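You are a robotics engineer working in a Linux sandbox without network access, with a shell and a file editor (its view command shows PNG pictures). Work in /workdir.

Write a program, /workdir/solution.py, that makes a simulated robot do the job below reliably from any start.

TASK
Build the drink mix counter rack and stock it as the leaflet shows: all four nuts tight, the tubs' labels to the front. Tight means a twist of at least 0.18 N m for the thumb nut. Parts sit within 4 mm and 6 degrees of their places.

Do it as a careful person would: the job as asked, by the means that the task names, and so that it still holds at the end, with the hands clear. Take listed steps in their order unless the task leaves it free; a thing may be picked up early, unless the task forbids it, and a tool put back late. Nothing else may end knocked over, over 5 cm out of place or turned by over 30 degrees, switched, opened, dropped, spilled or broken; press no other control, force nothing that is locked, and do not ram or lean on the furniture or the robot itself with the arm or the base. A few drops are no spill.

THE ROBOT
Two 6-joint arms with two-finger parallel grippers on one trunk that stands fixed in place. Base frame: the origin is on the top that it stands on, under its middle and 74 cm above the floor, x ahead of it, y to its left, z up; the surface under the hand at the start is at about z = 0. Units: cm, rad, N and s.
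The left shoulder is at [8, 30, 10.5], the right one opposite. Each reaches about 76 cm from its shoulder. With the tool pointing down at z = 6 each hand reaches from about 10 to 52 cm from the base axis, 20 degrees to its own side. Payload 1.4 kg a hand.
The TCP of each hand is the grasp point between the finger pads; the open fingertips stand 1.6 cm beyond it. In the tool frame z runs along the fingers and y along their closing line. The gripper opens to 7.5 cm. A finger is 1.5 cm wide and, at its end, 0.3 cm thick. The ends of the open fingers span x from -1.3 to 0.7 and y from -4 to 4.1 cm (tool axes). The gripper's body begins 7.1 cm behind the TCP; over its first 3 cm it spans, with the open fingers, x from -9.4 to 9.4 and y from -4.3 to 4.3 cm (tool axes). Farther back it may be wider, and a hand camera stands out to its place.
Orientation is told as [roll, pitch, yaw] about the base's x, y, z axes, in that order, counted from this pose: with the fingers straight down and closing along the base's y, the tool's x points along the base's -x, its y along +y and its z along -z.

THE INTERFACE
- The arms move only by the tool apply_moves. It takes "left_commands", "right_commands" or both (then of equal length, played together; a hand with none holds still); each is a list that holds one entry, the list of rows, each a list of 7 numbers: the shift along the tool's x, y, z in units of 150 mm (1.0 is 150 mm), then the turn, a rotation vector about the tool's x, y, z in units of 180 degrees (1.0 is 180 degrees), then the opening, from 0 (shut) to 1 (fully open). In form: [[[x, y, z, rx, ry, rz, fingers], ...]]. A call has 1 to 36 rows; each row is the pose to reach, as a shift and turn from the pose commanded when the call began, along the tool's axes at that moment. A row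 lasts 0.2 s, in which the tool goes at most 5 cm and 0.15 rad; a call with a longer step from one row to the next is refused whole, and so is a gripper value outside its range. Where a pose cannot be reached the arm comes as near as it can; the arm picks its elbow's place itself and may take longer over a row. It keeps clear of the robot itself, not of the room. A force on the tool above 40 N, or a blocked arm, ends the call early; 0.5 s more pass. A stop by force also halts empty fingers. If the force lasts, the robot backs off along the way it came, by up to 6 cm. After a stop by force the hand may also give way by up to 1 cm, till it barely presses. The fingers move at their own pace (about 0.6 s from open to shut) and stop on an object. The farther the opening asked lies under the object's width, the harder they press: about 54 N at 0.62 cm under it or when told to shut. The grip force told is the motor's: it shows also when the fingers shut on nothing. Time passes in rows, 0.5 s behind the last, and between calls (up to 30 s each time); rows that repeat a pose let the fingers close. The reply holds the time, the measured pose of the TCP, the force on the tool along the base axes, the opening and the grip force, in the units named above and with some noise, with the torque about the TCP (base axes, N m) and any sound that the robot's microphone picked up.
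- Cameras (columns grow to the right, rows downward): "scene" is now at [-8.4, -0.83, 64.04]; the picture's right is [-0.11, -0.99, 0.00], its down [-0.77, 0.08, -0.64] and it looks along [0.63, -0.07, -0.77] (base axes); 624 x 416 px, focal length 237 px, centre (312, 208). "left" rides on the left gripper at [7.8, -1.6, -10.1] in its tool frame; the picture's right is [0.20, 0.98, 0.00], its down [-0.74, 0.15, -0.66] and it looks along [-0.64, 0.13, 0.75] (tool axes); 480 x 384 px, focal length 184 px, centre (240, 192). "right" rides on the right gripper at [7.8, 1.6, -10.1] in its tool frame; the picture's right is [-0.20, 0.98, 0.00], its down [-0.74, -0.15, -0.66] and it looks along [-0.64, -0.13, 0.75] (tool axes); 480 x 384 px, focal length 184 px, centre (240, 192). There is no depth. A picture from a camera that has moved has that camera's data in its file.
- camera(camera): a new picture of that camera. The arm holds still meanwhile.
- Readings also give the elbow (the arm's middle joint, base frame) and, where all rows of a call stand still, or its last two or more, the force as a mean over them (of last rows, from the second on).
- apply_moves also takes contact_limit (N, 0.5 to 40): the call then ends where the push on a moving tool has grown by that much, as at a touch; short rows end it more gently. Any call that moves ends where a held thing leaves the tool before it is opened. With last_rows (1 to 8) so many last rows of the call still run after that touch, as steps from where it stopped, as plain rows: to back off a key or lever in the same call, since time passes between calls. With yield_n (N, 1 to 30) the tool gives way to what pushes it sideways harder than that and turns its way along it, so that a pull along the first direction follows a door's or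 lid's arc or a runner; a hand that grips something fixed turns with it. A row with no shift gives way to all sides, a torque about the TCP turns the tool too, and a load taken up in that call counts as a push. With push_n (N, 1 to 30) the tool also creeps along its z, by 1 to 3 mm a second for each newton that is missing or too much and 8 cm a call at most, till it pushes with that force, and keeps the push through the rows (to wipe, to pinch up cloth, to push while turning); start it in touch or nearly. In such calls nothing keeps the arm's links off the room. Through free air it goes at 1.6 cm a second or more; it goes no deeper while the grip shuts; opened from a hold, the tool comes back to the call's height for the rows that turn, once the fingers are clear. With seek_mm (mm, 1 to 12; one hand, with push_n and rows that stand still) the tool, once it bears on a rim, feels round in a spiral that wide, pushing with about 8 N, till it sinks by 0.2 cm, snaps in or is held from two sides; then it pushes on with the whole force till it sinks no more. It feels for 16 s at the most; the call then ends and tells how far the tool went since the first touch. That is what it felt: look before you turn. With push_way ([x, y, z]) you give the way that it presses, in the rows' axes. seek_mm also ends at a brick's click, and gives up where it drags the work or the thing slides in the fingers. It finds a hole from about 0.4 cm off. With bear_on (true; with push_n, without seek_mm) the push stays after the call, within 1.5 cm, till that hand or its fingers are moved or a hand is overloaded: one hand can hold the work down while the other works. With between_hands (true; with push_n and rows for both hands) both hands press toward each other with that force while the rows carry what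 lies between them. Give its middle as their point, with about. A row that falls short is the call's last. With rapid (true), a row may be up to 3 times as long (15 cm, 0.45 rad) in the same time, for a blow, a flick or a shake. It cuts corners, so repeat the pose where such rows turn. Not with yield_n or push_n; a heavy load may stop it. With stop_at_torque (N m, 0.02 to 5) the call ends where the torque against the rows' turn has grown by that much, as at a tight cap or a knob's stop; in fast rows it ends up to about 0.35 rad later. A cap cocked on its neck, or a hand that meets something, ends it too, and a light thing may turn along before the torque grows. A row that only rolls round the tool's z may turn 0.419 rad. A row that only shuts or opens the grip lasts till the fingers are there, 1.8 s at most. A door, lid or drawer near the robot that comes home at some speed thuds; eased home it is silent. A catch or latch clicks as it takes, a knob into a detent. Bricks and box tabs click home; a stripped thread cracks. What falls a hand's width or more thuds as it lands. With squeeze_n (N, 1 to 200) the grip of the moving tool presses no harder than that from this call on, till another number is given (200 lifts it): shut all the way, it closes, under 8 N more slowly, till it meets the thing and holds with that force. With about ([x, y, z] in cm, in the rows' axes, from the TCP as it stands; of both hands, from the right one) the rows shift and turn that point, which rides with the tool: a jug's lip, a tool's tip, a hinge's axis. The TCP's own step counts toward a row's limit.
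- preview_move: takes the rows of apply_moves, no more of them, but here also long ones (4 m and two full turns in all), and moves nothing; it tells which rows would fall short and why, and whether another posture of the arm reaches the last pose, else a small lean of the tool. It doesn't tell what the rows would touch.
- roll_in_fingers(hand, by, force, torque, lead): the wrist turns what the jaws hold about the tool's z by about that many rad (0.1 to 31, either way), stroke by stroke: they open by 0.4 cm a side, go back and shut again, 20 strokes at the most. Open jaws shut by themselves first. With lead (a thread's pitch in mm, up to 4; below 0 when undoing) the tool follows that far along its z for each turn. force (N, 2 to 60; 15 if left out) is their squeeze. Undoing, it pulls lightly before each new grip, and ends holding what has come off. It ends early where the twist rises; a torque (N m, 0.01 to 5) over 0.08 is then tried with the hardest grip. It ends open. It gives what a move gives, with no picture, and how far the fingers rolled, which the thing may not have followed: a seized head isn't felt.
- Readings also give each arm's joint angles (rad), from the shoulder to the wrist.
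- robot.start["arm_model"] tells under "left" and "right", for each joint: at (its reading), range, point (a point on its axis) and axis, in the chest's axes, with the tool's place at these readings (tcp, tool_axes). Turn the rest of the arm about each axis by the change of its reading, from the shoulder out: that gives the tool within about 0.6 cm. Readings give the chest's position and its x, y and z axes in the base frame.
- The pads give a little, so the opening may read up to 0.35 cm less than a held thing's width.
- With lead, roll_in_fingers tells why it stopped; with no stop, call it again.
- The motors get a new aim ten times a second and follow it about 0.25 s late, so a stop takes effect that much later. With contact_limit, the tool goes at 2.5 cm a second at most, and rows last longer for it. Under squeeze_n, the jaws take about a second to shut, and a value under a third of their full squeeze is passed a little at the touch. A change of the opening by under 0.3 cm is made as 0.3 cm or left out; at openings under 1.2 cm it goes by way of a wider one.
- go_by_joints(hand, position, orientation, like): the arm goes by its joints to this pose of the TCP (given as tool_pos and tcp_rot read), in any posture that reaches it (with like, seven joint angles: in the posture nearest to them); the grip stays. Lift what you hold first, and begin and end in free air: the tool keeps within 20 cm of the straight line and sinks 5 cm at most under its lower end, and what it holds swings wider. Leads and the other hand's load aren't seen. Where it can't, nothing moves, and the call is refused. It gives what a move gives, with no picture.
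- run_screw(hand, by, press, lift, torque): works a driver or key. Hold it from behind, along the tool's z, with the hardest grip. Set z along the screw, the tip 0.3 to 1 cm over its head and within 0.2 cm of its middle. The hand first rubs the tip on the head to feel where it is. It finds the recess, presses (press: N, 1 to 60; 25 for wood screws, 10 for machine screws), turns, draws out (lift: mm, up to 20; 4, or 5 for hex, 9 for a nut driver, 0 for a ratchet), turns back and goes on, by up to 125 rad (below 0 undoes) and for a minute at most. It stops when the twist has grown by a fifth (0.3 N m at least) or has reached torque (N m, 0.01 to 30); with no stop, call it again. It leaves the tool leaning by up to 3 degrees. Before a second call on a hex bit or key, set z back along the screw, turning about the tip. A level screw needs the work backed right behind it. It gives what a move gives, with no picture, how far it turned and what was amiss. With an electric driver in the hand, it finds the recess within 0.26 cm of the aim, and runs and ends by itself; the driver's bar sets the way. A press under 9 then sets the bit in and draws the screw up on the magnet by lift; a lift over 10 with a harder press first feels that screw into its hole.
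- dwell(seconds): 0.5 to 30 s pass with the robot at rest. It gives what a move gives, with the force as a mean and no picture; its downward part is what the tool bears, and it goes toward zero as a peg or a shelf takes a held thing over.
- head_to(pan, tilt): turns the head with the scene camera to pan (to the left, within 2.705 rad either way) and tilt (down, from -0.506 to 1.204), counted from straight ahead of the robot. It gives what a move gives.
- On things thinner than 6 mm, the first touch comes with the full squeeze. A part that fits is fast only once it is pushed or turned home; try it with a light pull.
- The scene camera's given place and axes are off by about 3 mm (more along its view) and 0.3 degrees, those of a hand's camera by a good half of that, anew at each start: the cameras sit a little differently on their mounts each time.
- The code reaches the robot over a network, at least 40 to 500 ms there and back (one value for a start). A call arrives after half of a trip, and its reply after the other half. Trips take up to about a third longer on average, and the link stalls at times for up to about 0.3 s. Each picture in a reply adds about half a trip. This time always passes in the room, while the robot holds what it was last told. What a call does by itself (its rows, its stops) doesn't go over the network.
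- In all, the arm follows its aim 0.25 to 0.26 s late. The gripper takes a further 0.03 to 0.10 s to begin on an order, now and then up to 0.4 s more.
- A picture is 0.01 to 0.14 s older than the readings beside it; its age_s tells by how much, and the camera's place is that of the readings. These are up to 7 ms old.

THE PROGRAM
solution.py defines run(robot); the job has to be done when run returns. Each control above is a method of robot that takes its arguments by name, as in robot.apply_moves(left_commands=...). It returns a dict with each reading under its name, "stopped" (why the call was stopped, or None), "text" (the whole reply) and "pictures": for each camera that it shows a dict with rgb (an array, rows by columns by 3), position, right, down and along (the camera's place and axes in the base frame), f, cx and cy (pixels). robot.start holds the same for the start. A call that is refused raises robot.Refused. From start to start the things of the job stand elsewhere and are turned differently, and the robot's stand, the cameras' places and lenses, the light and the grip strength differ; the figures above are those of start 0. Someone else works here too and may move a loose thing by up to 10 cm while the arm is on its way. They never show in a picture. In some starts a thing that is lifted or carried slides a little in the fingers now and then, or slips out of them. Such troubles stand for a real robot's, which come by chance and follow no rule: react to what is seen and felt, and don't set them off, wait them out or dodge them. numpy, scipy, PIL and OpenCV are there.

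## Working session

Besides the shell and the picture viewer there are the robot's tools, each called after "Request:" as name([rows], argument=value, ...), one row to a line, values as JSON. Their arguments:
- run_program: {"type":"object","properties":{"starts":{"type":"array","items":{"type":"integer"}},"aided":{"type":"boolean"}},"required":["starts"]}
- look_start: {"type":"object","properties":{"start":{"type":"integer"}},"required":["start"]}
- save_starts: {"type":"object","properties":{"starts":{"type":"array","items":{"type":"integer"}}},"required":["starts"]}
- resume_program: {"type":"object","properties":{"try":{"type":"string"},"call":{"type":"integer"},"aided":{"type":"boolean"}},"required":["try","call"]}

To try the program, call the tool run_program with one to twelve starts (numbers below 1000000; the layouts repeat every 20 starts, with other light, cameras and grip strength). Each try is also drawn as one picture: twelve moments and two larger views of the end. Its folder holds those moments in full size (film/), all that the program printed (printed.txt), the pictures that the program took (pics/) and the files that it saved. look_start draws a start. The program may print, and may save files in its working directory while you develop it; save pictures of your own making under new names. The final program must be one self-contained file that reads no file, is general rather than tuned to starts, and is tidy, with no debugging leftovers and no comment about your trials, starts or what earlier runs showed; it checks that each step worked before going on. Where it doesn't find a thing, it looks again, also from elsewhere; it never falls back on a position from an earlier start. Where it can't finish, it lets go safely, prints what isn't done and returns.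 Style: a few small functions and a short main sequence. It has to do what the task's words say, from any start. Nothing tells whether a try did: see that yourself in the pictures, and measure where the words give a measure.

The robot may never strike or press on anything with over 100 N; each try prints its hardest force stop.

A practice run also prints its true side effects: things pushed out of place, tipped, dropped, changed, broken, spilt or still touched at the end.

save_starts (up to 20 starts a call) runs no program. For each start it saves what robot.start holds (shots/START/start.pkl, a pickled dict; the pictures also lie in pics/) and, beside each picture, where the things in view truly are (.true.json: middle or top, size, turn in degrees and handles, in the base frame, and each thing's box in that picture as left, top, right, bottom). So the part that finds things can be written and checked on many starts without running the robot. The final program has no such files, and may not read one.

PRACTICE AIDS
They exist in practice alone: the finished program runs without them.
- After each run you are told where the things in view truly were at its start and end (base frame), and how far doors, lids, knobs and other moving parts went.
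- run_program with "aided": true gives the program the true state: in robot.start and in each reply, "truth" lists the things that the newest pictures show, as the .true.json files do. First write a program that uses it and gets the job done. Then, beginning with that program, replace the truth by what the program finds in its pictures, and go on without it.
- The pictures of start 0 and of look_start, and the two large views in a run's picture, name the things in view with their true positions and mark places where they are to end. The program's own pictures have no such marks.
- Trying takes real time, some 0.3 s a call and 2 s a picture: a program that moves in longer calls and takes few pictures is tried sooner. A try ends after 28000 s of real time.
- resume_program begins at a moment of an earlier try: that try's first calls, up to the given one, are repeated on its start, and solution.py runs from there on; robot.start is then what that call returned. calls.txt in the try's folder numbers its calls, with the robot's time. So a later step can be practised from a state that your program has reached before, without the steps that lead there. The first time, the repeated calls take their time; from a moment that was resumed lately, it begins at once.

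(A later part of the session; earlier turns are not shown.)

```bash
cd /workdir && awk '/STEP fit_nut -1 upper/{f=1} f' runs/049_start318/dev.txt | cut -c1-230 | head -120; cat dev/dev.py | head -120
```

```text
[588 1307s] STEP fit_nut -1 upper
[588 1307s] set_nut -1 upper
[593 1307s]    plan inf staging 10.34 ('left', array([26.  , 33.15,  1.5 ]), 180)
[593 1307s] move_on_table nut@[11.18 17.06  1.54] left
[595 1332s] close_in left nut@[11.18 17.06  1.54]
[599 1344s] search nut@[11.18 17.06  1.54] 2
[599 1344s]   -> True
[600 1344s]   o149 left d0.01,0.10 fit 441/441 nut:63:0.84 nut[ 0.03  0.01 -0.04] y26 t179.0/180 base[0.   0.05 0.05] y-0 t0.2/0
[602 1347s]   o150 left d0.02,0.08 fit 330/330 nut:63:0.92 nut[ 0.02  0.02 -0.  ] y26 t178.9/180 base[0.   0.05 0.05] y-0 t0.2/0
[606 1353s]   o151 left d0.01,0.02 fit 330/330 nut:42:0.90 nut[0.   0.06 0.09] y27 t179.3/180 base[0.   0.05 0.05] y-0 t0.2/0
[606 1353s] carry_over left nut@[11.19 17.16  4.14]
[609 1364s]   o152 left d0.02,0.09 fit 285/285 nut:42:0.93 nut[0.04 0.06 0.05] y26 t179.3/179 base[0.   0.05 0.05] y-0 t0.2/0
[611 1368s] let_go left nut@[26.03 33.24  1.52]
[613 1371s] search_near True
[615 1373s]   o153 left d0.01,0.07 fit 706/716  
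[615 1373s] search nut@[25.98 33.29  1.52]
[615 1373s]   -> True
[615 1373s]    plan inf staging 6.39 ('left', array([34.  , 35.15,  1.27]), 90)
[615 1373s] move_on_table nut@[25.88 33.39  1.7 ] left
[615 1373s] close_in left nut@[25.88 33.39  1.7 ]
[618 1394s] search nut@[25.88 33.39  1.7 ] 2
[618 1394s]   -> True
[619 1394s]   o154 left d0.02,0.13 fit 217/217 nut:52:0.88 nut[0.01 0.1  0.03] y27 t173.1/180 base[0.   0.05 0.05] y-0 t0.2/0
[619 1394s] TROUBLE fit_nut the nut has been moved 
[619 1394s] recover
[619 1394s] set_nut -1 upper
[619 1394s]    plan inf staging 6.59 ('left', array([ 38.  , -14.85,   1.6 ]), 104)
[619 1394s] move_on_table nut@[25.93 33.28  1.58] left
[619 1394s] close_in left nut@[25.93 33.28  1.58]
[622 1410s] search nut@[25.93 33.28  1.58] 2
[622 1410s]   -> True
[623 1410s]   o155 left d0.01,0.05 fit 222/222 nut:53:0.92 nut[-0.02  0.15  0.01] y27 t174.8/180 base[0.   0.05 0.05] y-0 t0.2/0
[625 1413s]   o156 left d0.01,0.07 fit 206/206 nut:51:0.94 nut[-0.02  0.15  0.01] y27 t175.3/180 base[0.   0.05 0.05] y-0 t0.2/0
[629 1418s]   o157 left d0.01,0.07 fit 166/166 nut:33:1.00 nut[0.05 0.19 0.06] y19 t175.5/177 base[0.   0.05 0.05] y-0 t0.2/0
[629 1418s] carry_over left nut@[25.9  33.46  4.01]
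[630 1423s]   CALL apply_moves {} stopped in row 7 (left hand): the held thing left the tool; the commanded pose is now the measured one [-0.4, 0.0, -1.5] [0.01, -0.06, -0.02] 0.0 {}
[630 1423s]   TEXT stopped in row 7 (left hand): the held thing left the tool; the commanded pose is now the measured one
[630 1423s] TROUBLE fit_nut the left arm was stopped on its way: stopped in row 7 (left hand): the held thing left the tool; the commanded pose is now the measured one 
[630 1423s] recover
[631 1424s] find_again nut@[21.56 27.06  5.33]
[631 1424s] stands_in_slot nut@[21.56 27.06  5.33]
[631 1424s]   -> False
[631 1424s] search_near True
[633 1429s]   o158 left d0.01,0.07 fit 571/571  
[633 1429s] search nut@[21.56 27.06  5.33]
[633 1429s]   -> True
[633 1429s] search_near True
[635 1433s]   o159 left d0.02,0.14 fit 357/357  
[635 1433s] search nut@[23.35 28.1  -0.  ]
[635 1433s]   -> True
[635 1433s] set_nut -1 upper
[636 1433s]    plan 2.24 ('left', 10)
[636 1433s] close_in left nut@[23.79 28.16  0.12]
[639 1439s] search nut@[23.79 28.16  0.12] 2
[639 1439s]   -> True
[640 1439s]   o160 left d0.00,0.06 fit 342/342 nut:64:0.89 nut[ 0.03  0.13 -0.03] y-113 t179.3/180 base[0.   0.05 0.05] y-0 t0.2/0
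[640 1439s] TROUBLE fit_nut the nut has been moved 
[640 1439s] recover
[640 1439s] set_nut -1 upper
[642 1439s]    plan inf staging 10.2 ('left', array([24.  , 21.15,  1.5 ]), 180)
[642 1439s] move_on_table nut@[23.44 28.12  1.52] left
[642 1439s] close_in left nut@[23.44 28.12  1.52]
[645 1459s] search nut@[23.44 28.12  1.52] 2
[645 1459s]   -> True
[646 1459s]   o161 left d0.01,0.06 fit 498/498 nut:63:0.90 nut[-0.03  0.18  0.02] y-113 t179.0/180 base[0.   0.05 0.05] y-0 t0.2/0
[648 1463s]   o162 left d0.02,0.10 fit 303/303 nut:63:0.92 nut[-0.02  0.18  0.04] y-113 t179.1/180 base[0.   0.05 0.05] y-0 t0.2/0
[652 1468s]   o163 left d0.01,0.09 fit 162/242 base:80:0.54 nut:37:1.00 nut[0.02 0.07 0.14] y-113 t179.9/180 base[0.   0.05 0.05] y-0 t0.2/0
[652 1468s] carry_over left nut@[23.42 28.17  4.09]
[654 1472s]   o164 left d0.03,0.16 fit 327/376 base:49:0.51 nut:38:0.84 nut[-0.04  0.13  0.1 ] y-113 t179.5/179 base[0.   0.05 0.05] y-0 t0.2/0
[656 1476s] let_go left nut@[24.04 21.09  1.57]
[658 1479s] search_near True
[660 1484s]   o165 left d0.01,0.06 fit 446/446  
[660 1484s] search nut@[24.03 21.09  1.33]
[660 1484s]   -> True
[661 1484s]    plan inf staging 7.34 ('left', array([ 38.  , -14.85,   1.27]), 90)
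[661 1484s] move_on_table nut@[24.05 21.05  1.52] left
[661 1484s] close_in left nut@[24.05 21.05  1.52]
[664 1505s] search nut@[24.05 21.05  1.52] 2
[664 1505s]   -> True
[665 1505s]   o166 left d0.01,0.04 fit 264/264 nut:51:0.82 nut[0.05 0.07 0.  ] y-112 t177.3/180 base[0.   0.05 0.05] y-0 t0.2/0
[667 1509s]   o167 left d0.03,0.06 fit 277/277 nut:58:0.88 nut[0.06 0.07 0.02] y-112 t177.8/180 base[0.   0.05 0.05] y-0 t0.2/0
[669 1513s] TROUBLE fit_nut the fingers do not get round the nut 
[669 1513s] recover
[670 1515s] set_nut -1 upper
[670 1515s]    plan inf staging 9.9 ('left', array([24.  , 21.15,  1.5 ]), 180)
[670 1515s] move_on_table nut@[24.07 21.1   1.57] left
[670 1515s] close_in left nut@[24.07 21.1   1.57]
[673 1535s] search nut@[24.07 21.1   1.57] 2
[673 1535s]   -> True
[674 1535s]   o168 left d0.00,0.11 fit 387/387 nut:62:0.90 nut[ 0.07  0.02 -0.05] y-113 t179.6/180 base[0.   0.05 0.05] y-0 t0.2/0
[676 1539s]   o169 left d0.02,0.09 fit 233/233 nut:63:0.87 nut[ 0.07  0.02 -0.04] y-113 t179.8/180 base[0.   0.05 0.05] y-0 t0.2/0
[680 1544s]   o170 left d0.00,0.09 fit 203/203 nut:42:0.81 nut[ 0.02  0.02 -0.04] y-112 t179.6/180 base[0.   0.05 0.05] y-0 t0.2/0
[680 1544s] carry_over left nut@[24.22 21.02  3.91]
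[681 1547s]   CALL apply_moves {} stopped in row 4 (left hand): the held thing left the tool; the commanded pose is now the measured one [0.7, 0.9, -1.0] [-0.03, -0.04, -0.01] 0.0 {}
[681 1547s]   TEXT stopped in row 4 (left hand): the held thing left the tool; the commanded pose is now the measured one
[681 1547s] TROUBLE fit_nut the left arm was stopped on its way: stopped in row 4 (left hand): the held thing left the tool; the commanded pose is now the measured one 
[681 1547s] recover
[682 1548s] find_again nut@[23.94 21.11  4.52]
[682 1548s] stands_in_slot nut@[23.94 21.11  4.52]
[682 1548s]   -> False
[682 1548s] search_near True
[684 1551s]   o171 left d0.01,0.02 fit 596/596  
[684 1551s] search nut@[23.94 21.11  4.52]
[684 1551s]   -> True
[684 1551s] search_near True
[686 1556s]   o172 left d0.02,0.18 fit 511/511  
[686 1556s] search nut@[24.05 21.15 -0.  ]
[686 1556s]   -> True
[686 1556s] set_nut -1 upper
[686 1556s]    plan inf staging 7.14 ('left', array([ 38.  , -14.85,   1.6 ]), 104)
[686 1556s] move_on_table nut@[24.08 21.15  1.53] left
[686 1556s] close_in left nut@[24.08 21.15  1.53]
[689 1576s] search nut@[24.08 21.15  1.53] 2
[689 1576s]   -> True
[690 1576s]   o173 left d0.01,0.05 fit 264/264 nut:46:0.93 nut[ 0.07  0.09 -0.06] y-88 t0.0/180 base[-0.    0.05  0.05] y-0 t0.2/0
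[690 1576s] TROUBLE fit_nut the nut has been moved 
[690 1576s] recover
[690 1576s] set_nut -1 upper
[690 1576s]    plan 1.57 ('left', 20)
[690 1576s] close_in left nut@[24.07 21.19 -0.01]


# ================================================================ DEV
import time, pickle, os
KINDS = {"counter rack base": "base", "side frame": "frame", "header sign": "sign", "small shelf": "shelf",
         "thumb nut": "nut", "lemon drink mix tub": "tub", "orange drink mix tub": "tub", "frame holder": "holder"}
np.set_printoptions(precision=2, suppress=True, linewidth=170)


def truth_list(truth):
    out = []
    for e in truth:
        k = KINDS.get(e["name"])
        if k:
            c = np.array(e["centre"], float)
            T = planar(c[0], c[1], e["yaw"] * DEG, c[2] - e["size"][2] / 2)
            out.append((k, e["name"].split()[0] if k == "tub" else None, T, e))
    return out


def overlay(view, seen, name, scale=2, gamma=0.7):
    im = cv2.resize((255 * (view.rgb[:, :, ::-1] / 255.) ** gamma).astype(np.uint8), None, fx=scale, fy=scale, interpolation=cv2.INTER_CUBIC)
    for t, s in seen.items():
        s.update()
        col = (0, 255, 0) if s.fits else (0, 0, 255)
        for p, d in zip(s.pixels, s.tangents):
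            a, b = ((p + 0.5 + k * d * 0.6) * scale - 0.5 for k in (-1, 1))
            cv2.line(im, tuple(np.rint(a * 16).astype(int)), tuple(np.rint(b * 16).astype(int)), col, 1, cv2.LINE_AA, 4)
    cs, _ = cv2.findContours(np.uint8(~view.free), cv2.RETR_LIST, cv2.CHAIN_APPROX_SIMPLE)
    cv2.polylines(im, [c * scale for c in cs], True, (255, 0, 255), 1)
    cv2.imwrite(name, im)
    return im


import sys, types, traceback
_mod = sys.modules.setdefault("soldev", types.ModuleType("soldev"))
for _c in (World, Belief, Thing, Head, Arm, Lens, Shape):
    _c.__module__ = "soldev"; setattr(_mod, _c.__name__, _c)
LOG = open("dev.txt", "w") if os.path.basename(os.getcwd())[:1].isdigit() else open(os.devnull, "w")
STATE = dict(calls=0, pics=0, world=None, t=0, truth=None)


def log(*a):
    print(f"[{STATE['calls']} {STATE['t']:.0f}s]", *a, file=LOG, flush=True)


class Spy:
    def __init__(self, robot):
        self._r, self.start, self.Refused = robot, robot.start, robot.Refused

    def __getattr__(self, name):
        if name.startswith("_"): raise AttributeError(name)
        def call(**k):
            r = getattr(self._r, name)(**k)
            STATE["calls"] += 1
            STATE["t"] = r.get("t", STATE["t"])
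            if r.get("truth"): STATE["truth"] = r["truth"]
            side = "left" if "left_commands" in k or k.get("hand") == "left" else "right"
            opts = {a: b for a, b in k.items() if "commands" not in a}
            if "out of reach" in r.get("text", "") or r.get("stopped") or name == "roll_in_fingers" or "push_n" in k or "sound" in r.get("text", "").lower():
                log("  CALL", name, opts, r.get("stopped"), r.get(side + "_ft_force"), r.get(side + "_torque"), r.get(side + "_finger_gap"),
                    {a: b for a, b in r.items() if not a.startswith(("left", "right", "chest", "head", "truth", "text", "pictures", "stopped", "taken")) and a != "t"})
                if "out of reach" in r.get("text", "") or r.get("stopped") or name == "roll_in_fingers" or "seek_mm" in k:
                    log("  TEXT", " | ".join(l for l in r.get("text", "").split("\n") if not l.startswith(("left_", "right_", "chest", "head", "t:", "right joints", "left joints", "stops so")) or "reach" in l)[:700])
            return r
        return call


def errors(world, things):
    """Estimate minus truth, against the base where there is one."""
    if not STATE["truth"]: return ""
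    TL, out = truth_list(STATE["truth"]), []
    for t in things:
        c = [(norm(np.array(e["centre"]) - carry(t.pose(), (0, 0, e["size"][2] / 2))), i) for i, (k, fl, T, e) in enumerate(TL) if k == t.kind]
        if c:
            e = TL[min(c)[1]][3]
            d = carry(t.pose(), (0, 0, e["size"][2] / 2)) - e["centre"]
            out.append(f"{t.kind}{d} y{wrap(yaw_of(t.pose()) - e['yaw'] * DEG) / DEG:.0f} t{lean_of(t.pose()) / DEG:.1f}/{e.get('tilt')}")
    return " ".join(out)


_study = World.study
def study(self, view, wanted=()):
    c0 = view.owner.camera_pose()
    seen = _study(self, view, wanted)
    e = to_twist(inv(c0) @ view.owner.camera_pose())
    STATE["pics"] += 1
    overlay(view, seen, f"o{STATE['pics']:03d}.jpg")
    pickle.dump(dict(rgb=view.rgb, cam=view.owner.camera_pose(), f=view.focal, c=view.centre, free=view.free, truth=STATE["truth"],
                     things=[(t.kind, t.flavour, t.pose(), t.placed) for t in self.things]), open(f"r{STATE['pics']:03d}.pkl", "wb")) if STATE.get("rec") else 0
    tot = sum(s.count for s in seen.values()) or 1
    log(f"  o{STATE['pics']} {view.owner.side} d{norm(e[:3]):.2f},{norm(e[3:]) / DEG:.2f} fit {sum(s.count for s in seen.values() if s.fits)}/{tot}",
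        " ".join(f"{t.kind}:{seen[t].count}:{seen[t].quality:.2f}" for t in seen if t in wanted or not seen[t].fits and seen[t].count > 45),
        errors(self, [*wanted, *self.all("base")]) if wanted else "")
    return seen
World.study = study


MOVES = open("moves.txt", "w") if LOG.name == "dev.txt" else LOG
_move = move
def move(aims, **options):
    r = _move(aims, **options)
    for self, rows in aims.items():
        want = self.poses(rows[-1])[0]
        T, k = self.pose(), self.side
        print(f"[{STATE['calls']} {STATE['t']:.0f}s] {k[0]} n{len(rows)} at{T[:3, 3]} tilt{lean_of(T @ DOWN) / DEG:.1f} cmd-meas{want[:3, 3] - T[:3, 3]} dq{np.round((rows[-1] - self.q) / DEG, 1)} F{self.reply[k + '_ft_force']} T{self.reply[k + '_torque']} gap{self.gap}",
              *options.values(), "STOP" if r else "", file=MOVES, flush=True)
    return r


def traced(name):
    f = globals()[name]
    def g(*a, **k):
        log(name, *[x.side if isinstance(x, Arm) else f"{x}@{x.place()}" if isinstance(x, Thing) else x for x in [b for y in a for b in (y[1:3] if isinstance(y, Plan) else [y])] if isinstance(x, (Arm, Thing, str, int))])
        r = f(*a, **k)
        if isinstance(r, np.ndarray) and r.size < 7 or isinstance(r, (bool, float)): log("  ->", r)
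        return r
    g.__name__ = name
    globals()[name] = g
```

```bash
cd /workdir && grep -n "nut@\|TROUBLE\|STEP" runs/049_start318/dev.txt | awk '/STEP fit_nut -1 upper/{exit} 1' | cut -c1-150 | head -70; grep -h "t1[67][0-9]\.[0-9]/1[78]\|/1[78][0-9] " runs/04[4-9]_start*/dev.txt -l; for f in runs/0[34]*_start*/dev.txt; do n=$(grep -c "nut\[.* t[0-9.]*/1[67][0-9]\|nut\[.* t[0-9.]*/180" $f); [ $n -gt 0 ] && echo $f $n; done
```

```text
1:[0 0s] STEP swing_aside
2:[4 18s] STEP look_around
24:[6 19s] search nut@[0. 0. 0.]
26:[6 19s] search nut@[0. 0. 0.]
28:[6 19s] search nut@[0. 0. 0.]
30:[6 19s] search nut@[0. 0. 0.]
49:[40 130s] STEP set_base
53:[40 130s] move_on_table nut@[13.7  -4.05  0.01] right
54:[40 130s] close_in right nut@[13.7  -4.05  0.01]
55:[43 141s] search nut@[13.7  -4.05  0.01] 2
60:[50 150s] carry_over right nut@[13.83 -4.21  2.32]
62:[54 161s] let_go right nut@[ 42.   -12.92  -0.04]
64:[57 164s] move_on_table nut@[20.55 10.19  0.01] right
65:[57 164s] close_in right nut@[20.55 10.19  0.01]
66:[60 174s] search nut@[20.55 10.19  0.01] 2
71:[67 184s] carry_over right nut@[20.57 10.13  2.35]
73:[71 195s] let_go right nut@[ 41.99 -20.73  -0.09]
88:[106 262s] STEP fit_frame 1
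124:[141 322s] STEP fit_frame -1
152:[177 385s] STEP fit_shelf lower
159:[185 410s] TROUBLE fit_shelf the shelf has been moved 
191:[222 479s] STEP fit_shelf upper
221:[262 563s] STEP fit_nut 1 lower
224:[264 576s] close_in right nut@[ 42.01 -20.89   0.  ]
225:[268 586s] search nut@[ 42.01 -20.89   0.  ] 2
230:[276 596s] carry_over right nut@[ 42.06 -20.94   2.19] 0
232:[279 610s] enter right nut@[ 16.43 -11.88   8.9 ]
237:[286 617s] let_go right nut@[ 16.47 -11.86   5.55] base@[20.98 -1.15  0.06]
288:[360 788s] STEP fit_nut -1 lower
291:[362 801s] close_in left nut@[20.91 20.82  0.01]
292:[366 816s] search nut@[20.91 20.82  0.01] 2
297:[373 826s] carry_over left nut@[20.82 20.9   2.63] 0
300:[374 829s] TROUBLE fit_nut the left arm was stopped on its way: stopped in row 7 (left hand): the held thing left the tool; the commanded pose is 
302:[375 830s] find_again nut@[14.2  14.72 10.3 ]
303:[375 830s] stands_in_slot nut@[14.2  14.72 10.3 ]
307:[377 836s] search nut@[14.2  14.72 10.3 ]
311:[379 842s] search nut@[11.15 17.   -0.  ]
315:[379 842s] close_in left nut@[25.23 27.4   0.  ]
316:[382 850s] search nut@[25.23 27.4   0.  ] 2
321:[389 860s] carry_over left nut@[25.14 27.46  2.5 ] 0
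323:[391 866s] enter left nut@[16.39  9.41  8.83]
328:[398 873s] let_go left nut@[16.48  9.61  5.67] base@[20.99 -1.14  0.05]
369:[458 1044s] STEP fit_nut 1 upper
372:[458 1044s] close_in right nut@[ 42.03 -12.99  -0.01]
373:[462 1057s] search nut@[ 42.03 -12.99  -0.01] 2
378:[471 1069s] carry_over right nut@[ 42.   -13.14   2.17] 0
380:[474 1080s] enter right nut@[ 23.91 -11.95  15.6 ]
397:[501 1110s] let_go right nut@[ 23.92 -11.73  12.15] base@[20.99 -1.14  0.05]
runs/044_start1021/dev.txt
runs/044_start1023/dev.txt
runs/044_start1026/dev.txt
runs/044_start2004/dev.txt
runs/044_start2005/dev.txt
runs/045_start141/dev.txt
runs/045_start145/dev.txt
runs/045_start146/dev.txt
runs/045_start147/dev.txt
runs/045_start149/dev.txt
runs/045_start154/dev.txt
runs/045_start157/dev.txt
runs/048_start200/dev.txt
runs/048_start201/dev.txt
runs/048_start202/dev.txt
runs/048_start203/dev.txt
runs/048_start205/dev.txt
runs/048_start208/dev.txt
runs/048_start210/dev.txt
runs/048_start211/dev.txt
runs/048_start212/dev.txt
runs/048_start213/dev.txt
runs/048_start215/dev.txt
runs/048_start216/dev.txt
runs/049_start301/dev.txt
runs/049_start306/dev.txt
runs/049_start307/dev.txt
runs/049_start309/dev.txt
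runs/049_start312/dev.txt
runs/049_start313/dev.txt
runs/049_start314/dev.txt
runs/049_start316/dev.txt
runs/049_start317/dev.txt
runs/049_start318/dev.txt
runs/049_start319/dev.txt
runs/039_start107/dev.txt 140
runs/039_start109/dev.txt 7
runs/042_start123/dev.txt 7
runs/049_start313/dev.txt 16
runs/049_start318/dev.txt 22
```

```bash
cd /workdir && sed -n 160,196p src/f_handle.py; sed -n 232,328p src/f_handle.py
```

```text
    if good < 4:
        raise Trouble(f"the {arm.side} hand's camera does not make out the parts")


# ---------------------------------------------------------------- taking and setting down

class Grip(NamedTuple):
    """A part's least and greatest width between the fingers, their opening round it, and their squeeze."""
    least: float
    most: float
    opening: float
    squeeze: float = 200


GRIPS = {"base": Grip(2.14, 2.14, 3.9), "frame": Grip(1.2, 1.8, 2.8), "shelf": Grip(5.6, 5.6, 7.1),
         "sign": Grip(0.4, 0.4, 2.4), "nut": Grip(1.5, 2.54, 3.75), "tub": Grip(4.04, 4.26, 5.45, 25)}
BACK, ABOVE, RELEASE = 6.0, 2.5, 0.7
IN_HAND = spread((0.2, 0.08, 0.2), (1.2, 3, 1.2))
HAND_CORNERS = np.array([(0, 0, TIP, 1), (-10, 0, -6.3, 1), (9, 0, -10, 1), (0, 0, -30, 1)])
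ALL_ROUND = np.arange(0, 360, 15)
AWKWARD, REGRASP = 3.2, 1.0


def touching(point, depth, *degrees):
    """A tool pose with this yaw, pitch and roll, whose fingertips reach that far past the point."""
    return pointing(point, *np.radians(degrees)) @ shift(z=depth - TIP)


def unzip(pairs):
    return tuple(map(np.array, zip(*pairs)))


@functools.cache
def grasps(kind):
    """Tool poses in the part's frame, each with a cost. The steep ones are for parts that have fallen over."""
    pairs = itertools.product
    if kind == "base":
    line may have that slope."""
    poses, holds, grip = np.array(poses), np.array(holds), GRIPS[thing.kind]
    heights = np.einsum("ni,mij->nmj", poses[:, 2], holds)
    n, m = np.nonzero((abs(heights[..., 1]) < slope) & ((heights @ HAND_CORNERS.T).min(2) > 0))
    tools, costs = poses[n] @ holds[m], np.full(heights.shape[:2], np.inf)
    if len(tools):
        keys = np.round(tools.reshape(-1, 16) @ np.sqrt(np.arange(16) + np.pi), 7)
        _, distinct, which = np.unique(keys, return_index=True, return_inverse=True)
        opening = grip.opening if taking else grip.most + RELEASE
        costs[n, m] = np.concatenate([tool_efforts(world, arm, thing, tools[some], opening)
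                                      for some in np.array_split(distinct, len(distinct) // 500 + 1)])[which]
    return costs + 2 * heights[..., 1] ** 2


def taking_costs(world, thing, poses):
    """For each pose of the part, the least cost of taking it."""
    holds, costs = unzip(grasps(thing.kind))
    return np.min([costs + efforts(world, arm, thing, poses, holds) for arm in world.arms], axis=(0, 2))


class Plan(NamedTuple):
    cost: float
    thing: Thing
    arm: Arm = None
    grasp: np.ndarray = None
    goal: np.ndarray = None


def cheapest(plans):
    return min(plans, key=lambda plan: plan.cost)


def best_plan(world, thing, goals, options=None):
    """The cheapest plan for moving the part to one of the goals, which are (pose, cost). After troubles it varies."""
    plans, held = [Plan(np.inf, thing)], isinstance(thing.parent, Arm)
    holds, costs = unzip([(inv(thing.mean), 0)] if held else options or grasps(thing.kind))
    effort = functools.partial(efforts, world, slope=0.65 if thing.kind == "tub" else 0.25)
    costs = costs + RANDOM.exponential(0.3 * world.troubles, len(costs))
    for arm in [] if not goals else [thing.parent] if held else world.arms:
        taking = costs if held else costs + effort(arm, thing, [thing.pose()], holds)[0]
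        usable, (poses, goal_costs) = np.isfinite(taking), unzip(goals)
        if usable.any():
            totals = taking[usable] + effort(arm, thing, poses, holds[usable], False) + goal_costs[:, None]
            for k in np.argsort(totals.min(0))[:15]:
                grasp, goal = holds[usable][k], totals[:, k].argmin()
                if held or totals[goal, k] == np.inf or arm.is_let(thing.pose() @ grasp, GRIPS[thing.kind].opening):
                    plans.append(Plan(totals[goal, k], thing, arm, grasp, poses[goal]))
                    break
    return cheapest(plans)


def lying_poses(thing):
    """The ways in which the part may be laid down at the origin: as usual, or if it has fallen over, anyhow."""
    T = thing.pose()
    spin = np.arctan2(-T[2, 0], -T[2, 1]) if thing.shape.round and abs(T[2, 2]) < 0.95 else 0
    return [turn(z=yaw * DEG) @ resting(thing.shape, rest) @ turn(z=spin) for yaw in ALL_ROUND
            for rest in RESTS[thing.kind] if upright(rest) or not upright(T)]


def free_spots(world, thing, users, avoid=()):
    """Poses on the table, with costs, at a few places within easy reach of each of these arms."""
    def costs_at(places, lyings):
        poses = np.array([shift(*place) for place in places])[:, None] @ lyings
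        points = carry_each(poses.reshape(-1, 4, 4), thing.shape.points[::3])
        room = world.gaps(np.pad(points, ((0, 0), (0, 0), (0, 1))), [thing], 6.0)
        if len(avoid):
            room = np.minimum(room, KDTree(avoid[:, :2]).query(points[..., :2])[0].min(1) - 1)
        crowding = np.where(room > 0.9, (6 - room) * 0.4 + 2 * (room < 1.5), np.inf).reshape(len(places), -1)
        return poses, crowding + norm(places - thing.place(), axis=1)[:, None] / 60

    lyings, spots = np.array(lying_poses(thing)), []
    table = grid(np.arange(8, 44, 2.0), np.arange(world.right_end + 4, world.left_end - 4, 2.0), [0])
    for user in users if len(lyings) else ():
        places = table[abs(norm(table[:, :2] - user.pivots[0, :2], axis=1) - 30) < 10]
        costs = costs_at(places, lyings[:1] if thing.shape.round else lyings[:12])[1].min(1)
        for _ in range(6):
            best = places[[costs.argmin()]]
            spots += [spot for spot in zip(*(part[0] for part in costs_at(best, lyings))) if spot[1] < np.inf]
            costs[norm(places - best, axis=1) < 7] += 10
    return spots


def stages(world, thing, goals):
    """Poses on the table, each with the cost of getting the part on from there to a goal, by further regrasps too."""
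    spots = free_spots(world, thing, world.arms)
    if not spots:
        return []
    (poses, costs), (ends, end_costs), (holds, hold_costs) = map(unzip, (spots, goals, grasps(thing.kind)))
    there = np.array([efforts(world, arm, thing, poses, holds) for arm in world.arms])
    leaving = np.array([efforts(world, arm, thing, ends, holds, False) for arm in world.arms])
    onward = (leaving + end_costs[:, None]).min(1)
    for _ in range(4):
        values = costs + REGRASP + (there + (onward + hold_costs)[:, None]).min((0, 2))
        onward = np.minimum(onward, (there + values[:, None]).min(1))
    return [stage for stage in zip(poses, values) if stage[1] < np.inf]
```

```bash
cd /workdir && ls runs/049_start313 | head -8; ls runs/049_start313/pics | tail -5; cat tools/mont.py; python3 - <<'E'
import cv2,numpy as np
ims=[cv2.imread(f) for f in ['runs/049_start313/o152.jpg','runs/049_start313/o153.jpg','runs/049_start313/o154.jpg','runs/049_start318/o173.jpg']]
ims=[cv2.resize(i,(720,576),interpolation=cv2.INTER_AREA) for i in ims]
cv2.imwrite('view/a.jpg',np.vstack([np.hstack(ims[:2]),np.hstack(ims[2:])]))
E
sed -n 1,156p src/e_find.py
```

```text
calls.txt
dev.txt
film
film.png
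moves.txt
o001.jpg
o002.jpg
o003.jpg
792_left.png
795_left.json
795_left.png
796_left.json
796_left.png
import sys,cv2,numpy as np
# usage: mont.py out cols scale files...
out,cols,sc=sys.argv[1],int(sys.argv[2]),float(sys.argv[3])
ims=[]
for f in sys.argv[4:]:
    crop=None
    if ':' in f: f,c=f.split(':');crop=[int(v) for v in c.split(',')]
    im=cv2.imread(f)
    if crop: im=im[crop[1]:crop[3],crop[0]:crop[2]]
    im=cv2.resize(im,None,fx=sc,fy=sc,interpolation=cv2.INTER_CUBIC if sc>1 else cv2.INTER_AREA)
    cv2.putText(im,'/'.join(f.split('/')[-3::2])[-32:],(3,12),0,0.4,(0,255,255),1)
    ims.append(im)
h=max(i.shape[0] for i in ims);w=max(i.shape[1] for i in ims)
rows=(len(ims)+cols-1)//cols
M=np.zeros((rows*h,cols*w,3),np.uint8)
for k,i in enumerate(ims): M[k//cols*h:k//cols*h+i.shape[0],k%cols*w:k%cols*w+i.shape[1]]=i
cv2.imwrite(out,M)


# ---------------------------------------------------------------- finding the parts

def grid(*axes):
    return np.array(list(itertools.product(*axes)), float)


def ring(radius, z, count=8):
    return np.array([(radius * np.cos(a), radius * np.sin(a), z) for a in np.arange(count) * 2 * np.pi / count])


# Ranges of log(red / green), log(blue / green), log(green) and of a hue that tells yellow from orange, each counted
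# from the table's.
TINTS = {"grey": ((-0.2, -0.03), (0.07, 0.4), (-0.15, 0.9)), "dark": ((-0.3, 0), (0.05, 0.45), (-3, -0.1)),
         "white": ((-0.12, 0.03), (0.04, 0.3), (0.2, 1.2)), "teal": ((-2, -0.2), (-0.1, 0.4), (-1.5, 0.3)),
         "brass": ((0.02, 0.4), (-3, -0.35), (-1.3, 0.8)),
         "lemon": ((-0.12, 0.3), (-3, -0.3), (-0.6, 1), (-1, 0.01)),
         "orange": ((0.1, 0.9), (-3, -0.3), (-1.2, 0.8), (0.01, 1))}
IN_HOLDER = [("frame", shift(5.2, 0, PLATE)), ("frame", shift(0, 0, PLATE)),
             ("sign", planar(-5.2, 0, np.pi / 2, PLATE))]
PLAY_IN_SLOT = {"frame": spread((0.1, 0.15, 0.03), (0.2, 1.2, 0.5)), "sign": spread((0.4, 0.1, 0.03), (2, 0.2, 0.4))}
# For each kind: a tint, points that show it, and their weight. Points of negative weight must not show it.
# A round part is taken to have its -y toward the camera.
PATCHES = {
    "base": [("grey", grid((-8, -4, 0, 4, 8), (-8, -4, 0, 4, 8.5), [PLATE]), 0.6),
             ("dark", grid((-SPAN, SPAN), range(-7, 9, 3), [1.8]), 0.4),
             ("grey", grid((-8, -4, 0, 4, 8), (-11.5, 12), [PLATE]), -0.3)],
    "holder": [("teal", grid([-5.2], range(-11, 12, 2), (3.5, 7.5)), 0.5),
               ("dark", np.r_[grid((0, 5.2), [7.6], range(4, 20, 3)), grid((0, 5.2), range(-7, 8, 3), [3])], 0.5)],
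    "shelf": [("white", grid(np.linspace(-11.7, 11.7, 9), (-1.7, 0, 1.7), [0.6]), 1),
              ("white", np.r_[grid((-10.5, 0, 10.5), (-4, 4), [0.4]), grid((-14, 14), (-2, 0, 2), [0.4])], -0.7)],
    **{flavour: [(flavour, grid((-1.3, 0, 1.3), [-1.9], (4.8, 5.3, 5.8)), 0.7), (flavour, ring(1.3, TUB_HEIGHT), 0.3),
                 (flavour, grid((-3.2, 3.2), (-1, 1), (4, 6)), -0.5)] for flavour in ("lemon", "orange")},
    "nut": [("brass", ring(0.8, 1.3), 1), ("brass", ring(2.4, 1), -0.8)],
    "frame": [("dark", np.r_[grid([0], range(-7, 9, 3), [0.9]), grid([0], [7.6], range(3, 19, 3)),
                             grid([0], [0.2], (3, 6, 9)), [(0, -7, 2.7), (0, -3, 2.7), (0, 4, 9.3)]], 1),
              ("dark", np.r_[grid([0], [4], (4, 6, 13, 17)), grid([0], (-4, 10.5), (7, 10))], -0.5)],
}
LOOSE = {"base": [None], "holder": [None], "shelf": [None] * 2, "tub": ["lemon", "orange"] * 3, "nut": [None] * 4}
FARTHEST = {"base": 50, "holder": 56, "shelf": 52, "tub": 66, "nut": 54, "frame": 60, "sign": 60}
CONVINCING = {"base": 1.1, "holder": 1.25, "shelf": 1.05, "tub": 1.25, "nut": 1.6, "frame": 1.25}
TABLE = grid(np.arange(-3, 71, 0.6), np.arange(-60, 58, 0.6), [0])


class Colours:
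    """A view's colours, counted from those of the table, and where the arms hide it. Known parts have no tint."""

    def __init__(self, world, view, known=()):
        self.view, self.to_camera = view, inv(view.owner.camera_pose())
        hulls = [carry(self.to_camera @ thing.pose(), thing.shape.middles) for thing in known]
        self.unexplained = view.open_part([hull for hull in hulls if hull[:, 2].min() > 3], 3)
        arms = np.uint8(~view.free)
        for ball in world.balls_in(view):
            centre = carry(self.to_camera, ball[:3])
            if centre[2] > ball[3]:
                cv2.circle(arms, np.int32(view.project(centre)), int(view.focal * ball[3] / centre[2]), 1, -1)
        self.free = arms == 0
        red, green, blue = np.log(view.smooth + 6).transpose(2, 0, 1)
        self.logs = np.dstack([red - green, blue - green, green, red - green + 0.2 * (blue - green)])
        values, shown = self.at(self.logs, grid(range(0, 52), range(-40, 40), [0]))
        if shown.any():
            self.logs -= np.median(values[shown], axis=0)
        self.logs[..., 2] += 0.2 * (view.smooth.min(2) > 250)

    def at(self, image, points):
        """The image's values at these points of the room, and which of them show."""
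        points = carry(self.to_camera, points)
        index = self.view.index(self.view.project(points))
        return image[index], self.free[index] & (points[..., 2] > 3)

    def tint(self, name):
        low, high = np.array(TINTS[name]).T
        logs = self.logs[..., :len(low)]
        return cv2.GaussianBlur(np.float32(((logs > low) & (logs < high)).all(2) & self.unexplained), (0, 0), 0.7)

    def outline_fits(self, shape, poses):
        """From 0 to 1: how well the shape's edges lie on the picture's at each of these poses."""
        poses, fits = self.to_camera @ poses, np.zeros(len(poses))
        eyes = -np.einsum("nij,ni->nj", poses[:, :3, :3], poses[:, :3, 3])
        sides = np.round(1.5 * eyes / norm(eyes, axis=1, keepdims=True)) @ (1, 5, 25)
        for group in (sides == side for side in np.unique(sides)):
            eye = eyes[group].mean(0)
            middles, halves = shape.edges(eye)
            some = RANDOM.permutation(np.flatnonzero(~shape.hides(eye, middles)))[:80]
            points, ends = (carry_each(poses[group], p[some]) for p in (middles, middles + halves))
            pixels = self.view.project(points)
            cap = self.view.focal * (0.5 if shape.round else 1) / norm(points, axis=2)
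            fits[group] = 1 - self.view.mismatch(pixels, self.view.project(ends) - pixels, cap + 1)
        return fits

    def poses_to_try(self, thing, places, rest):
        if thing.shape.round and abs(rest[2, 2]) > 0.99:
            x, y, _ = (self.view.owner.camera_pose()[:3, 3] - places).T
            yaws = np.arctan2(x, -y)
        else:
            if thing.kind != "nut":
                places = places[np.unique(np.round(places / 1.3), axis=0, return_index=True)[1]]
            yaws = np.arange(0, 180 if thing.kind in ("base", "shelf") else 360, 15 if thing.shape.round else 7.5) * DEG
            places, yaws = np.repeat(places, len(yaws), 0), np.tile(yaws, len(places))
        poses = planar_each(*places.T[:2], yaws) @ resting(thing.shape, rest)
        poses[:, 2, 3] += places[:, 2]
        return poses

    def likely_poses(self, thing, places, rest):
        """The poses at these places that suit the part best by colour and outline, with their colour's score."""
        poses, scores = self.poses_to_try(thing, places, rest), 0
        for name, points, weight in PATCHES[thing.flavour or thing.kind]:
            values, shown = self.at(self.tint(name), carry_each(poses, points))
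            scores += weight * np.where(shown, values, 0.3).mean(1)
        best = np.argsort(-scores)[:min(8000, (scores > 0.3).sum())]
        poses, scores = poses[best], scores[best]
        merits, marks = scores + 1.5 * self.outline_fits(thing.shape, poses), carry_each(poses, grid([0], [0], (0, 5)))
        for _ in range(10 if upright(rest) else 5):
            if merits.any():
                best = merits.argmax()
                yield poses[best], scores[best]
                merits[norm(marks - marks[best], axis=2).max(1) < 2.5] = 0

    def front_shows(self, base):
        """Above zero if the orange edge lies where the base's front is taken to be."""
        redness = []
        for side in (-1, 1):
            points = grid(range(-11, 12), side * np.arange(9.1, 10, 0.2), [0.7]).reshape(23, -1, 3)
            values, shown = self.at(self.logs[..., 0] - 0.3 * self.logs[..., 1], carry(base.pose(), points))
            redness.append(np.median(np.where(shown, values, 0.1).max(1)))
        return redness[0] - redness[1]


def free_places(world, thing, within, anyhow):
    """Where the part may lie: on the table, or if it may have fallen anyhow, on the other parts' floors too."""
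    others = [t for t in world.things if not t.lost and not t.rides_on(thing)]
    floors = [carry(t.pose(), grid(*map(np.arange, t.shape.low[0, :2], t.shape.high[0, :2], (0.6, 0.6)),
                                   set(t.shape.high[:2, 2])))
              for t in others if anyhow and t.kind in ("base", "holder", "shelf")]
    places = np.concatenate([TABLE, *floors])
    places = places[norm(places[:, :2] - thing.place()[:2], axis=1) < within]
    places = places[places[:, 0] < FARTHEST[thing.kind] + 12 * anyhow]
    places = places[(world.right_end - 6 < places[:, 1]) & (places[:, 1] < world.left_end + 6)]
    for place in thing.ruled_out:
        places = places[norm(places[:, :2] - place[:2], axis=1) > 2]
    for other in others:
        places = places[other.shape.distance(carry(inv(other.pose()), places + [0, 0, 1])) > 0.9]
    if "leaflet" in world.fixtures:
        x, y, _ = (places - world.fixtures["leaflet"][1][:3, 3]).T
        places = places[(x < 1.5) | (abs(y) > 21)]
    return places


def is_apart(world, thing):
    """Whether the part lies clear of the others of its kind."""
    core = carry(thing.pose(), (thing.shape.points + thing.shape.centre) / 2)
    others = [t for t in world.all(thing.kind) if t is not thing and not t.lost]
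    return all(t.shape.distance(carry(inv(t.pose()), core)).min() > 0.2 for t in others)
```

View /workdir/view/a.jpg

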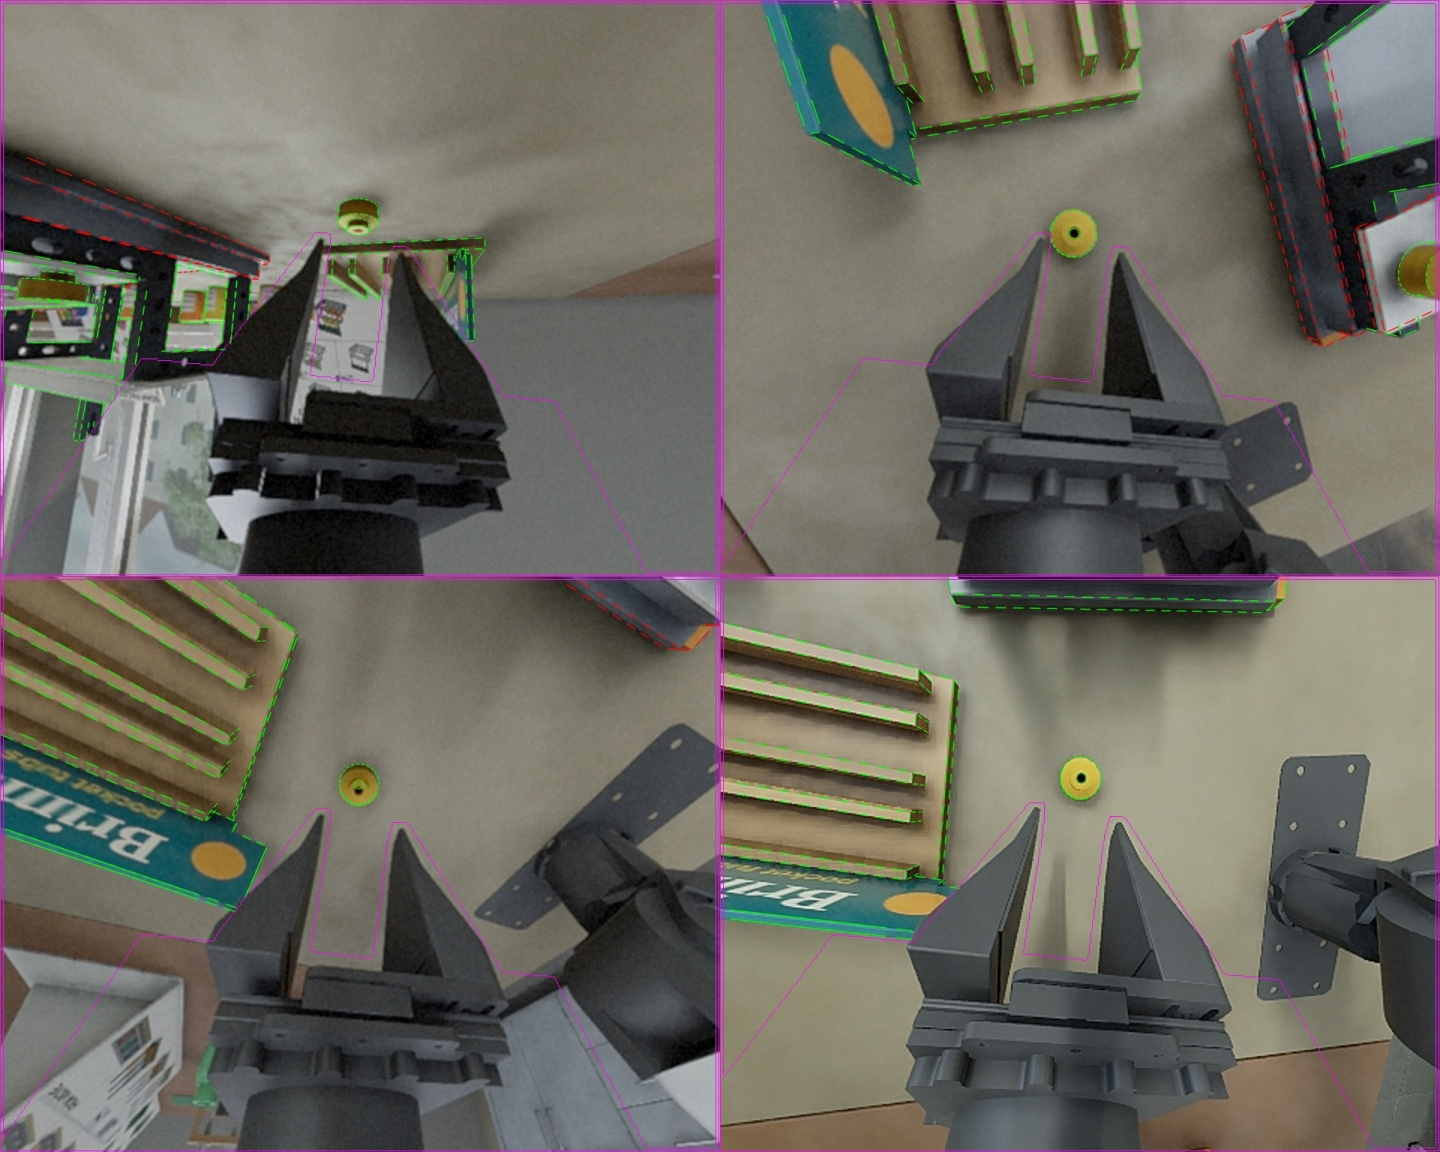

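```bash
cd /workdir && grep -n "^\[66[4-9] " runs/049_start318/moves.txt | cut -c1-220; grep "^\[6\(2[2-9]\|30\|7[6-9]\|8[01]\) " runs/049_start318/moves.txt | cut -c1-220;  sed -n 1,57p src/f_handle.py; sed -n '/^class Thing/,/^class Lens/p' src/b_belief.py | head -120
```

```text
486:[666 1509s] l n2 at[24.17 23.83  3.48] tilt41.9 cmd-meas[0.1  0.06 0.09] dq[-0.2  0.7 -0.4  0.5 -0.5 -0.6] F[-2.0, -1.9, 1.0] T[0.06, 0.03, 0.01] gap3.7 
487:[668 1512s] l n7 at[24.52 22.75  2.32] tilt41.7 cmd-meas[-0.6  -0.82 -0.77] dq[ 1.6  1.4  1.7 -2.5 -0.6  0.4] F[-3.7, 9.1, 16.5] T[1.92, -0.45, 0.8] gap3.67 
488:[669 1513s] l n2 at[24.54 22.71  2.28] tilt41.3 cmd-meas[-0.67 -0.87 -0.74] dq[ 1.5  1.7  1.6 -2.3 -0.9 -0.4] F[-5.5, 9.3, 15.3] T[2.03, -0.45, 0.85] gap3.65 
[624 1413s] l n1 at[25.74 31.29  3.88] tilt32.2 cmd-meas[ 0.08 -0.07  0.03] dq[-0.3  0.3 -0.7  0.5 -0.5  0.3] F[-1.8, 1.1, -0.4] T[0.01, -0.04, 0.01] gap3.72 
[626 1416s] l n7 at[25.82 32.59  1.9 ] tilt31.9 cmd-meas[-0.09  0.26 -0.26] dq[-0.2  0.5  0.5 -0.7  0.4 -0.3] F[-1.6, -2.7, 3.3] T[-0.07, 0.09, 0.08] gap3.72 
[627 1417s] l n1 at[25.8  32.64  1.86] tilt32.1 cmd-meas[-0.07  0.21 -0.22] dq[-0.2  0.3  0.5 -0.7  0.2 -0.2] F[0.3, -1.2, 2.0] T[-0.03, 0.08, 0.06] gap2.32 200 
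[628 1418s] l n4 at[25.84 32.65  4.23] tilt32.3 cmd-meas[0.16 0.07 0.39] dq[-0.2 -0.9 -0.3  0.4  0.1 -0.2] F[1.5, -1.9, -2.2] T[-0.03, -0.04, 0.04] gap2.32 
[630 1423s] l n26 at[21.72 26.51  5.88] tilt13.5 cmd-meas[ 16.26 -12.77   2.5 ] dq[  6.6  24.3 -37.5  -4.6  -4.2  -7.5] F[-0.4, 0.0, -1.5] T[0.01, -0.06, -0.02] gap0.0 STOP
[677 1542s] l n7 at[24.13 21.05  1.99] tilt0.6 cmd-meas[-0.24  0.09 -0.32] dq[-0.   0.3  0.6 -0.4 -0.  -0.2] F[0.9, -1.1, 0.7] T[-0.02, 0.06, 0.04] gap3.7 
[678 1543s] l n1 at[24.12 21.05  1.9 ] tilt0.6 cmd-meas[-0.23  0.08 -0.23] dq[ 0.   0.3  0.4 -0.1 -0.  -0.2] F[1.3, -0.2, 1.6] T[-0.03, -0.03, -0.04] gap2.45 200 
[679 1544s] l n4 at[24.18 21.01  4.32] tilt0.6 cmd-meas[0.13 0.05 0.36] dq[-0.1 -0.6 -0.4  0.4 -0.  -0.2] F[1.6, -1.0, -1.8] T[-0.01, -0.01, 0.03] gap2.45 
[681 1547s] l n4 at[23.92 21.11  4.94] tilt0.8 cmd-meas[ 0.22 -0.03  0.27] dq[-0.2 -0.2 -0.5  0.2 -0.2 -0.3] F[0.7, 0.9, -1.0] T[-0.03, -0.04, -0.01] gap0.0 STOP


# ---------------------------------------------------------------- looking

def viewpoints(world, arm, point, distance, margin, count):
    """Free motor angles from which the hand's camera has that point in the open half of its picture, and its places."""
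    T = np.array([pointing((0, 0, 0), arm.bearing(point) + yaw, pitch, roll) for yaw, pitch, roll
                  in RANDOM.uniform((-80, -5, -20), (80, 85, 20), (count, 3)) * DEG])
    rays = arm.lens.rays(RANDOM.uniform((170, 70), (310, 140), (count, 2)))
    rays *= distance * RANDOM.uniform(0.85, 1.2, (count, 1)) / norm(rays, axis=1, keepdims=True)
    T[:, :3, 3] = point - (T[:, :3, :3] @ carry(arm.true_mount(), rays)[..., None])[..., 0]
    Q, room = arm.solve(T)
    good = room > 0.08
    if good.any():
        good[good] = world.clearance(arm, Q[good], cap=margin) >= margin
    return Q[good], (T[good] @ arm.true_mount())[:, :3, 3]


def go_and_see(world, arm, points, distance=20, margin=2.5, facing=(0, 0, 0)):
    """Takes the hand's camera, if it can, to where these points show, best from the side that `facing` points to."""
    middle, other = points.mean(0), world.other(arm)
    for farther, share, count, laziness in ((1, 1, 500, 0.04), (1.4, 1, 800, 0.2), (1.2, 0.6, 2000, 0.04),
                                            (1.9, 0.6, 2000, 0.5)):
        Q, eyes = (part[:60] for part in viewpoints(world, arm, middle, distance * farther, margin * share, count))
        if len(Q):
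            balls = other.balls(other.q, other.gap)[0]
            merit = np.array([1 - hidden(eye, points, world.solids(), balls).mean() for eye in eyes])
            merit += np.minimum(arm.room(Q), 0.3) / 2 - laziness * norm(Q - arm.q, axis=1)
            merit += 0.5 * (eyes - middle) @ facing / norm(eyes - middle, axis=1)
            if world.go(arm, Q[np.argsort(-merit)[:3]], min(margin, 4)):
                return
    log("TROUBLE no viewpoint")


def top_of(thing):
    return carry(thing.pose(), thing.shape.points[:: 1 + len(thing.shape.points) // 40] + [0, 0, 0.1])


def shows(world, arm, wanted):
    """Takes a picture; true if the part is in it. Loose parts that fit it badly are sought near their places."""
    view = world.view(arm)
    seen = world.study(view, [wanted])
    for thing in [t for t in world.things if t.parent is None and not t.lost]:
        sighting = seen.get(thing)
        quality, plain = (sighting.quality, sighting.plain() and sighting.count > 35) if sighting else (0, False)
        absent = wanted.rides_on(thing) and not any(t in seen and seen[t].fits for t in (thing, wanted))
        if absent or plain and quality < (0.75 if thing.kind == "shelf" else 0.4):
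            anyhow = not upright(thing.pose()) or thing.place()[2] > 0.3
            if search(world, view, thing, 13, max(FITS, quality + 0.12), anyhow) and wanted.rides_on(thing):
                seen = world.study(view, [wanted])
    return wanted in seen and seen[wanted].fits


def nearer_arm(world, place):
    return min(world.arms, key=lambda arm: norm(arm.pivots[0, :2] - place[:2]))


class Thing:
    """A part, whose pose is kept in its parent's frame: the table's (None), a hand's or another part's."""

    def __init__(self, belief, kind, local, play, parent=None, flavour=None):
        self.belief, self.kind, self.flavour, self.parent = belief, kind, flavour, parent
        self.shape, self.mean, self.play = SHAPES[kind], local, play
        self.slots = belief.join(self, play)
        self.placed, self.missing, self.confirmed = False, True, False
        self.clues, self.seat, self.ruled_out = 0.0, None, []

    def __str__(self):
        return f"{self.flavour} {self.kind}" if self.flavour else self.kind

    @property
    def lost(self):
        return self.missing or isinstance(self.parent, Thing) and self.parent.lost

    def nudge(self, change):
        if change.any():
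            self.mean = self.mean @ from_twist(change)

    def pose(self):
        return self.parent.pose() @ self.mean if self.parent else self.mean

    def place(self):
        return self.pose()[:3, 3]

    def jacobian(self):
        J = self.parent.jacobian() if self.parent else np.zeros((6, len(self.belief.cov)))
        J[:, self.slots] += adjoint(self.pose())
        return J

    def relative_jacobian(self, other):
        """How this part's twist against another member, in its own axes, hangs on the filter's state."""
        return adjoint(inv(self.pose())) @ (self.jacobian() - (other.jacobian() if other else 0))

    def doubt(self):
        """How unsure its place in its parent is, in cm."""
        variances = np.diag(self.belief.cov)[self.slots]
        return np.sqrt(variances[:3].sum() + variances[3:].sum() * self.shape.radius ** 2 * (not self.shape.round))

    def rides_on(self, other):
        return self is other or isinstance(self.parent, Thing) and self.parent.rides_on(other) or self.parent is other

    def attach(self, parent):
        change = np.eye(len(self.belief.cov))
        change[self.slots] = self.relative_jacobian(parent)
        self.belief.cov = change @ self.belief.cov @ change.T
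        self.mean = inv(parent.pose()) @ self.pose() if parent else self.pose()
        self.parent = parent

    def clasp(self, arm, grasp, play):
        """The fingers have shut on it, which centres it between them and squares its flat faces."""
        self.attach(arm)
        self.play = play
        self.loosen(play)
        H = np.zeros((6, len(self.belief.cov)))
        H[:, self.slots] = adjoint(inv(grasp))
        rows = [1] if self.shape.round else [1, 3, 5]
        self.belief.measure(H[rows], -to_twist(self.mean @ grasp)[rows], spread(0.05, 0.5)[rows])

    def loosen(self, sigma):
        """It may have moved: about its own origin, or if it is held, about the fingers' pads with z upright."""
        root = np.diag(sigma)
        if isinstance(self.parent, Arm):
            up = self.parent.pose()[2]
            root = adjoint(inv(self.mean) @ turn(y=np.arctan2(up[0], up[2]))) @ root
        self.belief.cov[np.ix_(self.slots, self.slots)] += root @ root.T

    def put(self, parent, local, sigma):
        """Forgets where it was."""
        self.parent, self.mean = parent, local
        self.belief.loosen(self.slots, sigma, keep=0.0)

    def pin(self, local, sigma):
        """Tells the filter where it must lie; a sigma may be huge where nothing is known."""
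        H = np.zeros((6, len(self.belief.cov)))
        H[:, self.slots] = np.eye(6)
        self.belief.measure(H, to_twist(inv(self.mean) @ local), sigma)

    def rest_on(self, floor):
        """Tells the filter that its lowest edge lies on a floor of that height; a frame may lean on something."""
        points = carry(self.pose(), self.shape.middles)
        lowest = points[points[:, 2].argmin()]
        H = np.r_[0, 0, 1, lowest[1], -lowest[0], 0] @ self.jacobian()
        self.belief.measure(H[None], [floor - lowest[2]], [0.1 if self.shape.round else 1.0])


class Head:
    """The scene camera, a little off its given pose."""
    side = "scene"

    def __init__(self, belief):
        self.belief, self.mean, self.given = belief, np.zeros(6), np.eye(4)
        self.slots = belief.join(self, spread((0.3, 0.3, 0.5), 0.3))

    def nudge(self, change):
        self.mean = self.mean + change

    def view(self, picture):
        self.given = given_pose(picture)
        return View(picture, self)

    def camera_pose(self):
        return self.given @ from_twist(self.mean)

    def camera_jacobian(self):
        J = np.zeros((6, len(self.belief.cov)))
        J[:, self.slots] = adjoint(self.camera_pose())
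        return J


# ---------------------------------------------------------------- pictures

FITS = 0.55


def given_pose(picture):
    axes = Rotation.from_matrix(np.array([picture["right"], picture["down"], picture["along"]]).T)
    return pose(axes.as_matrix(), picture["position"])
```

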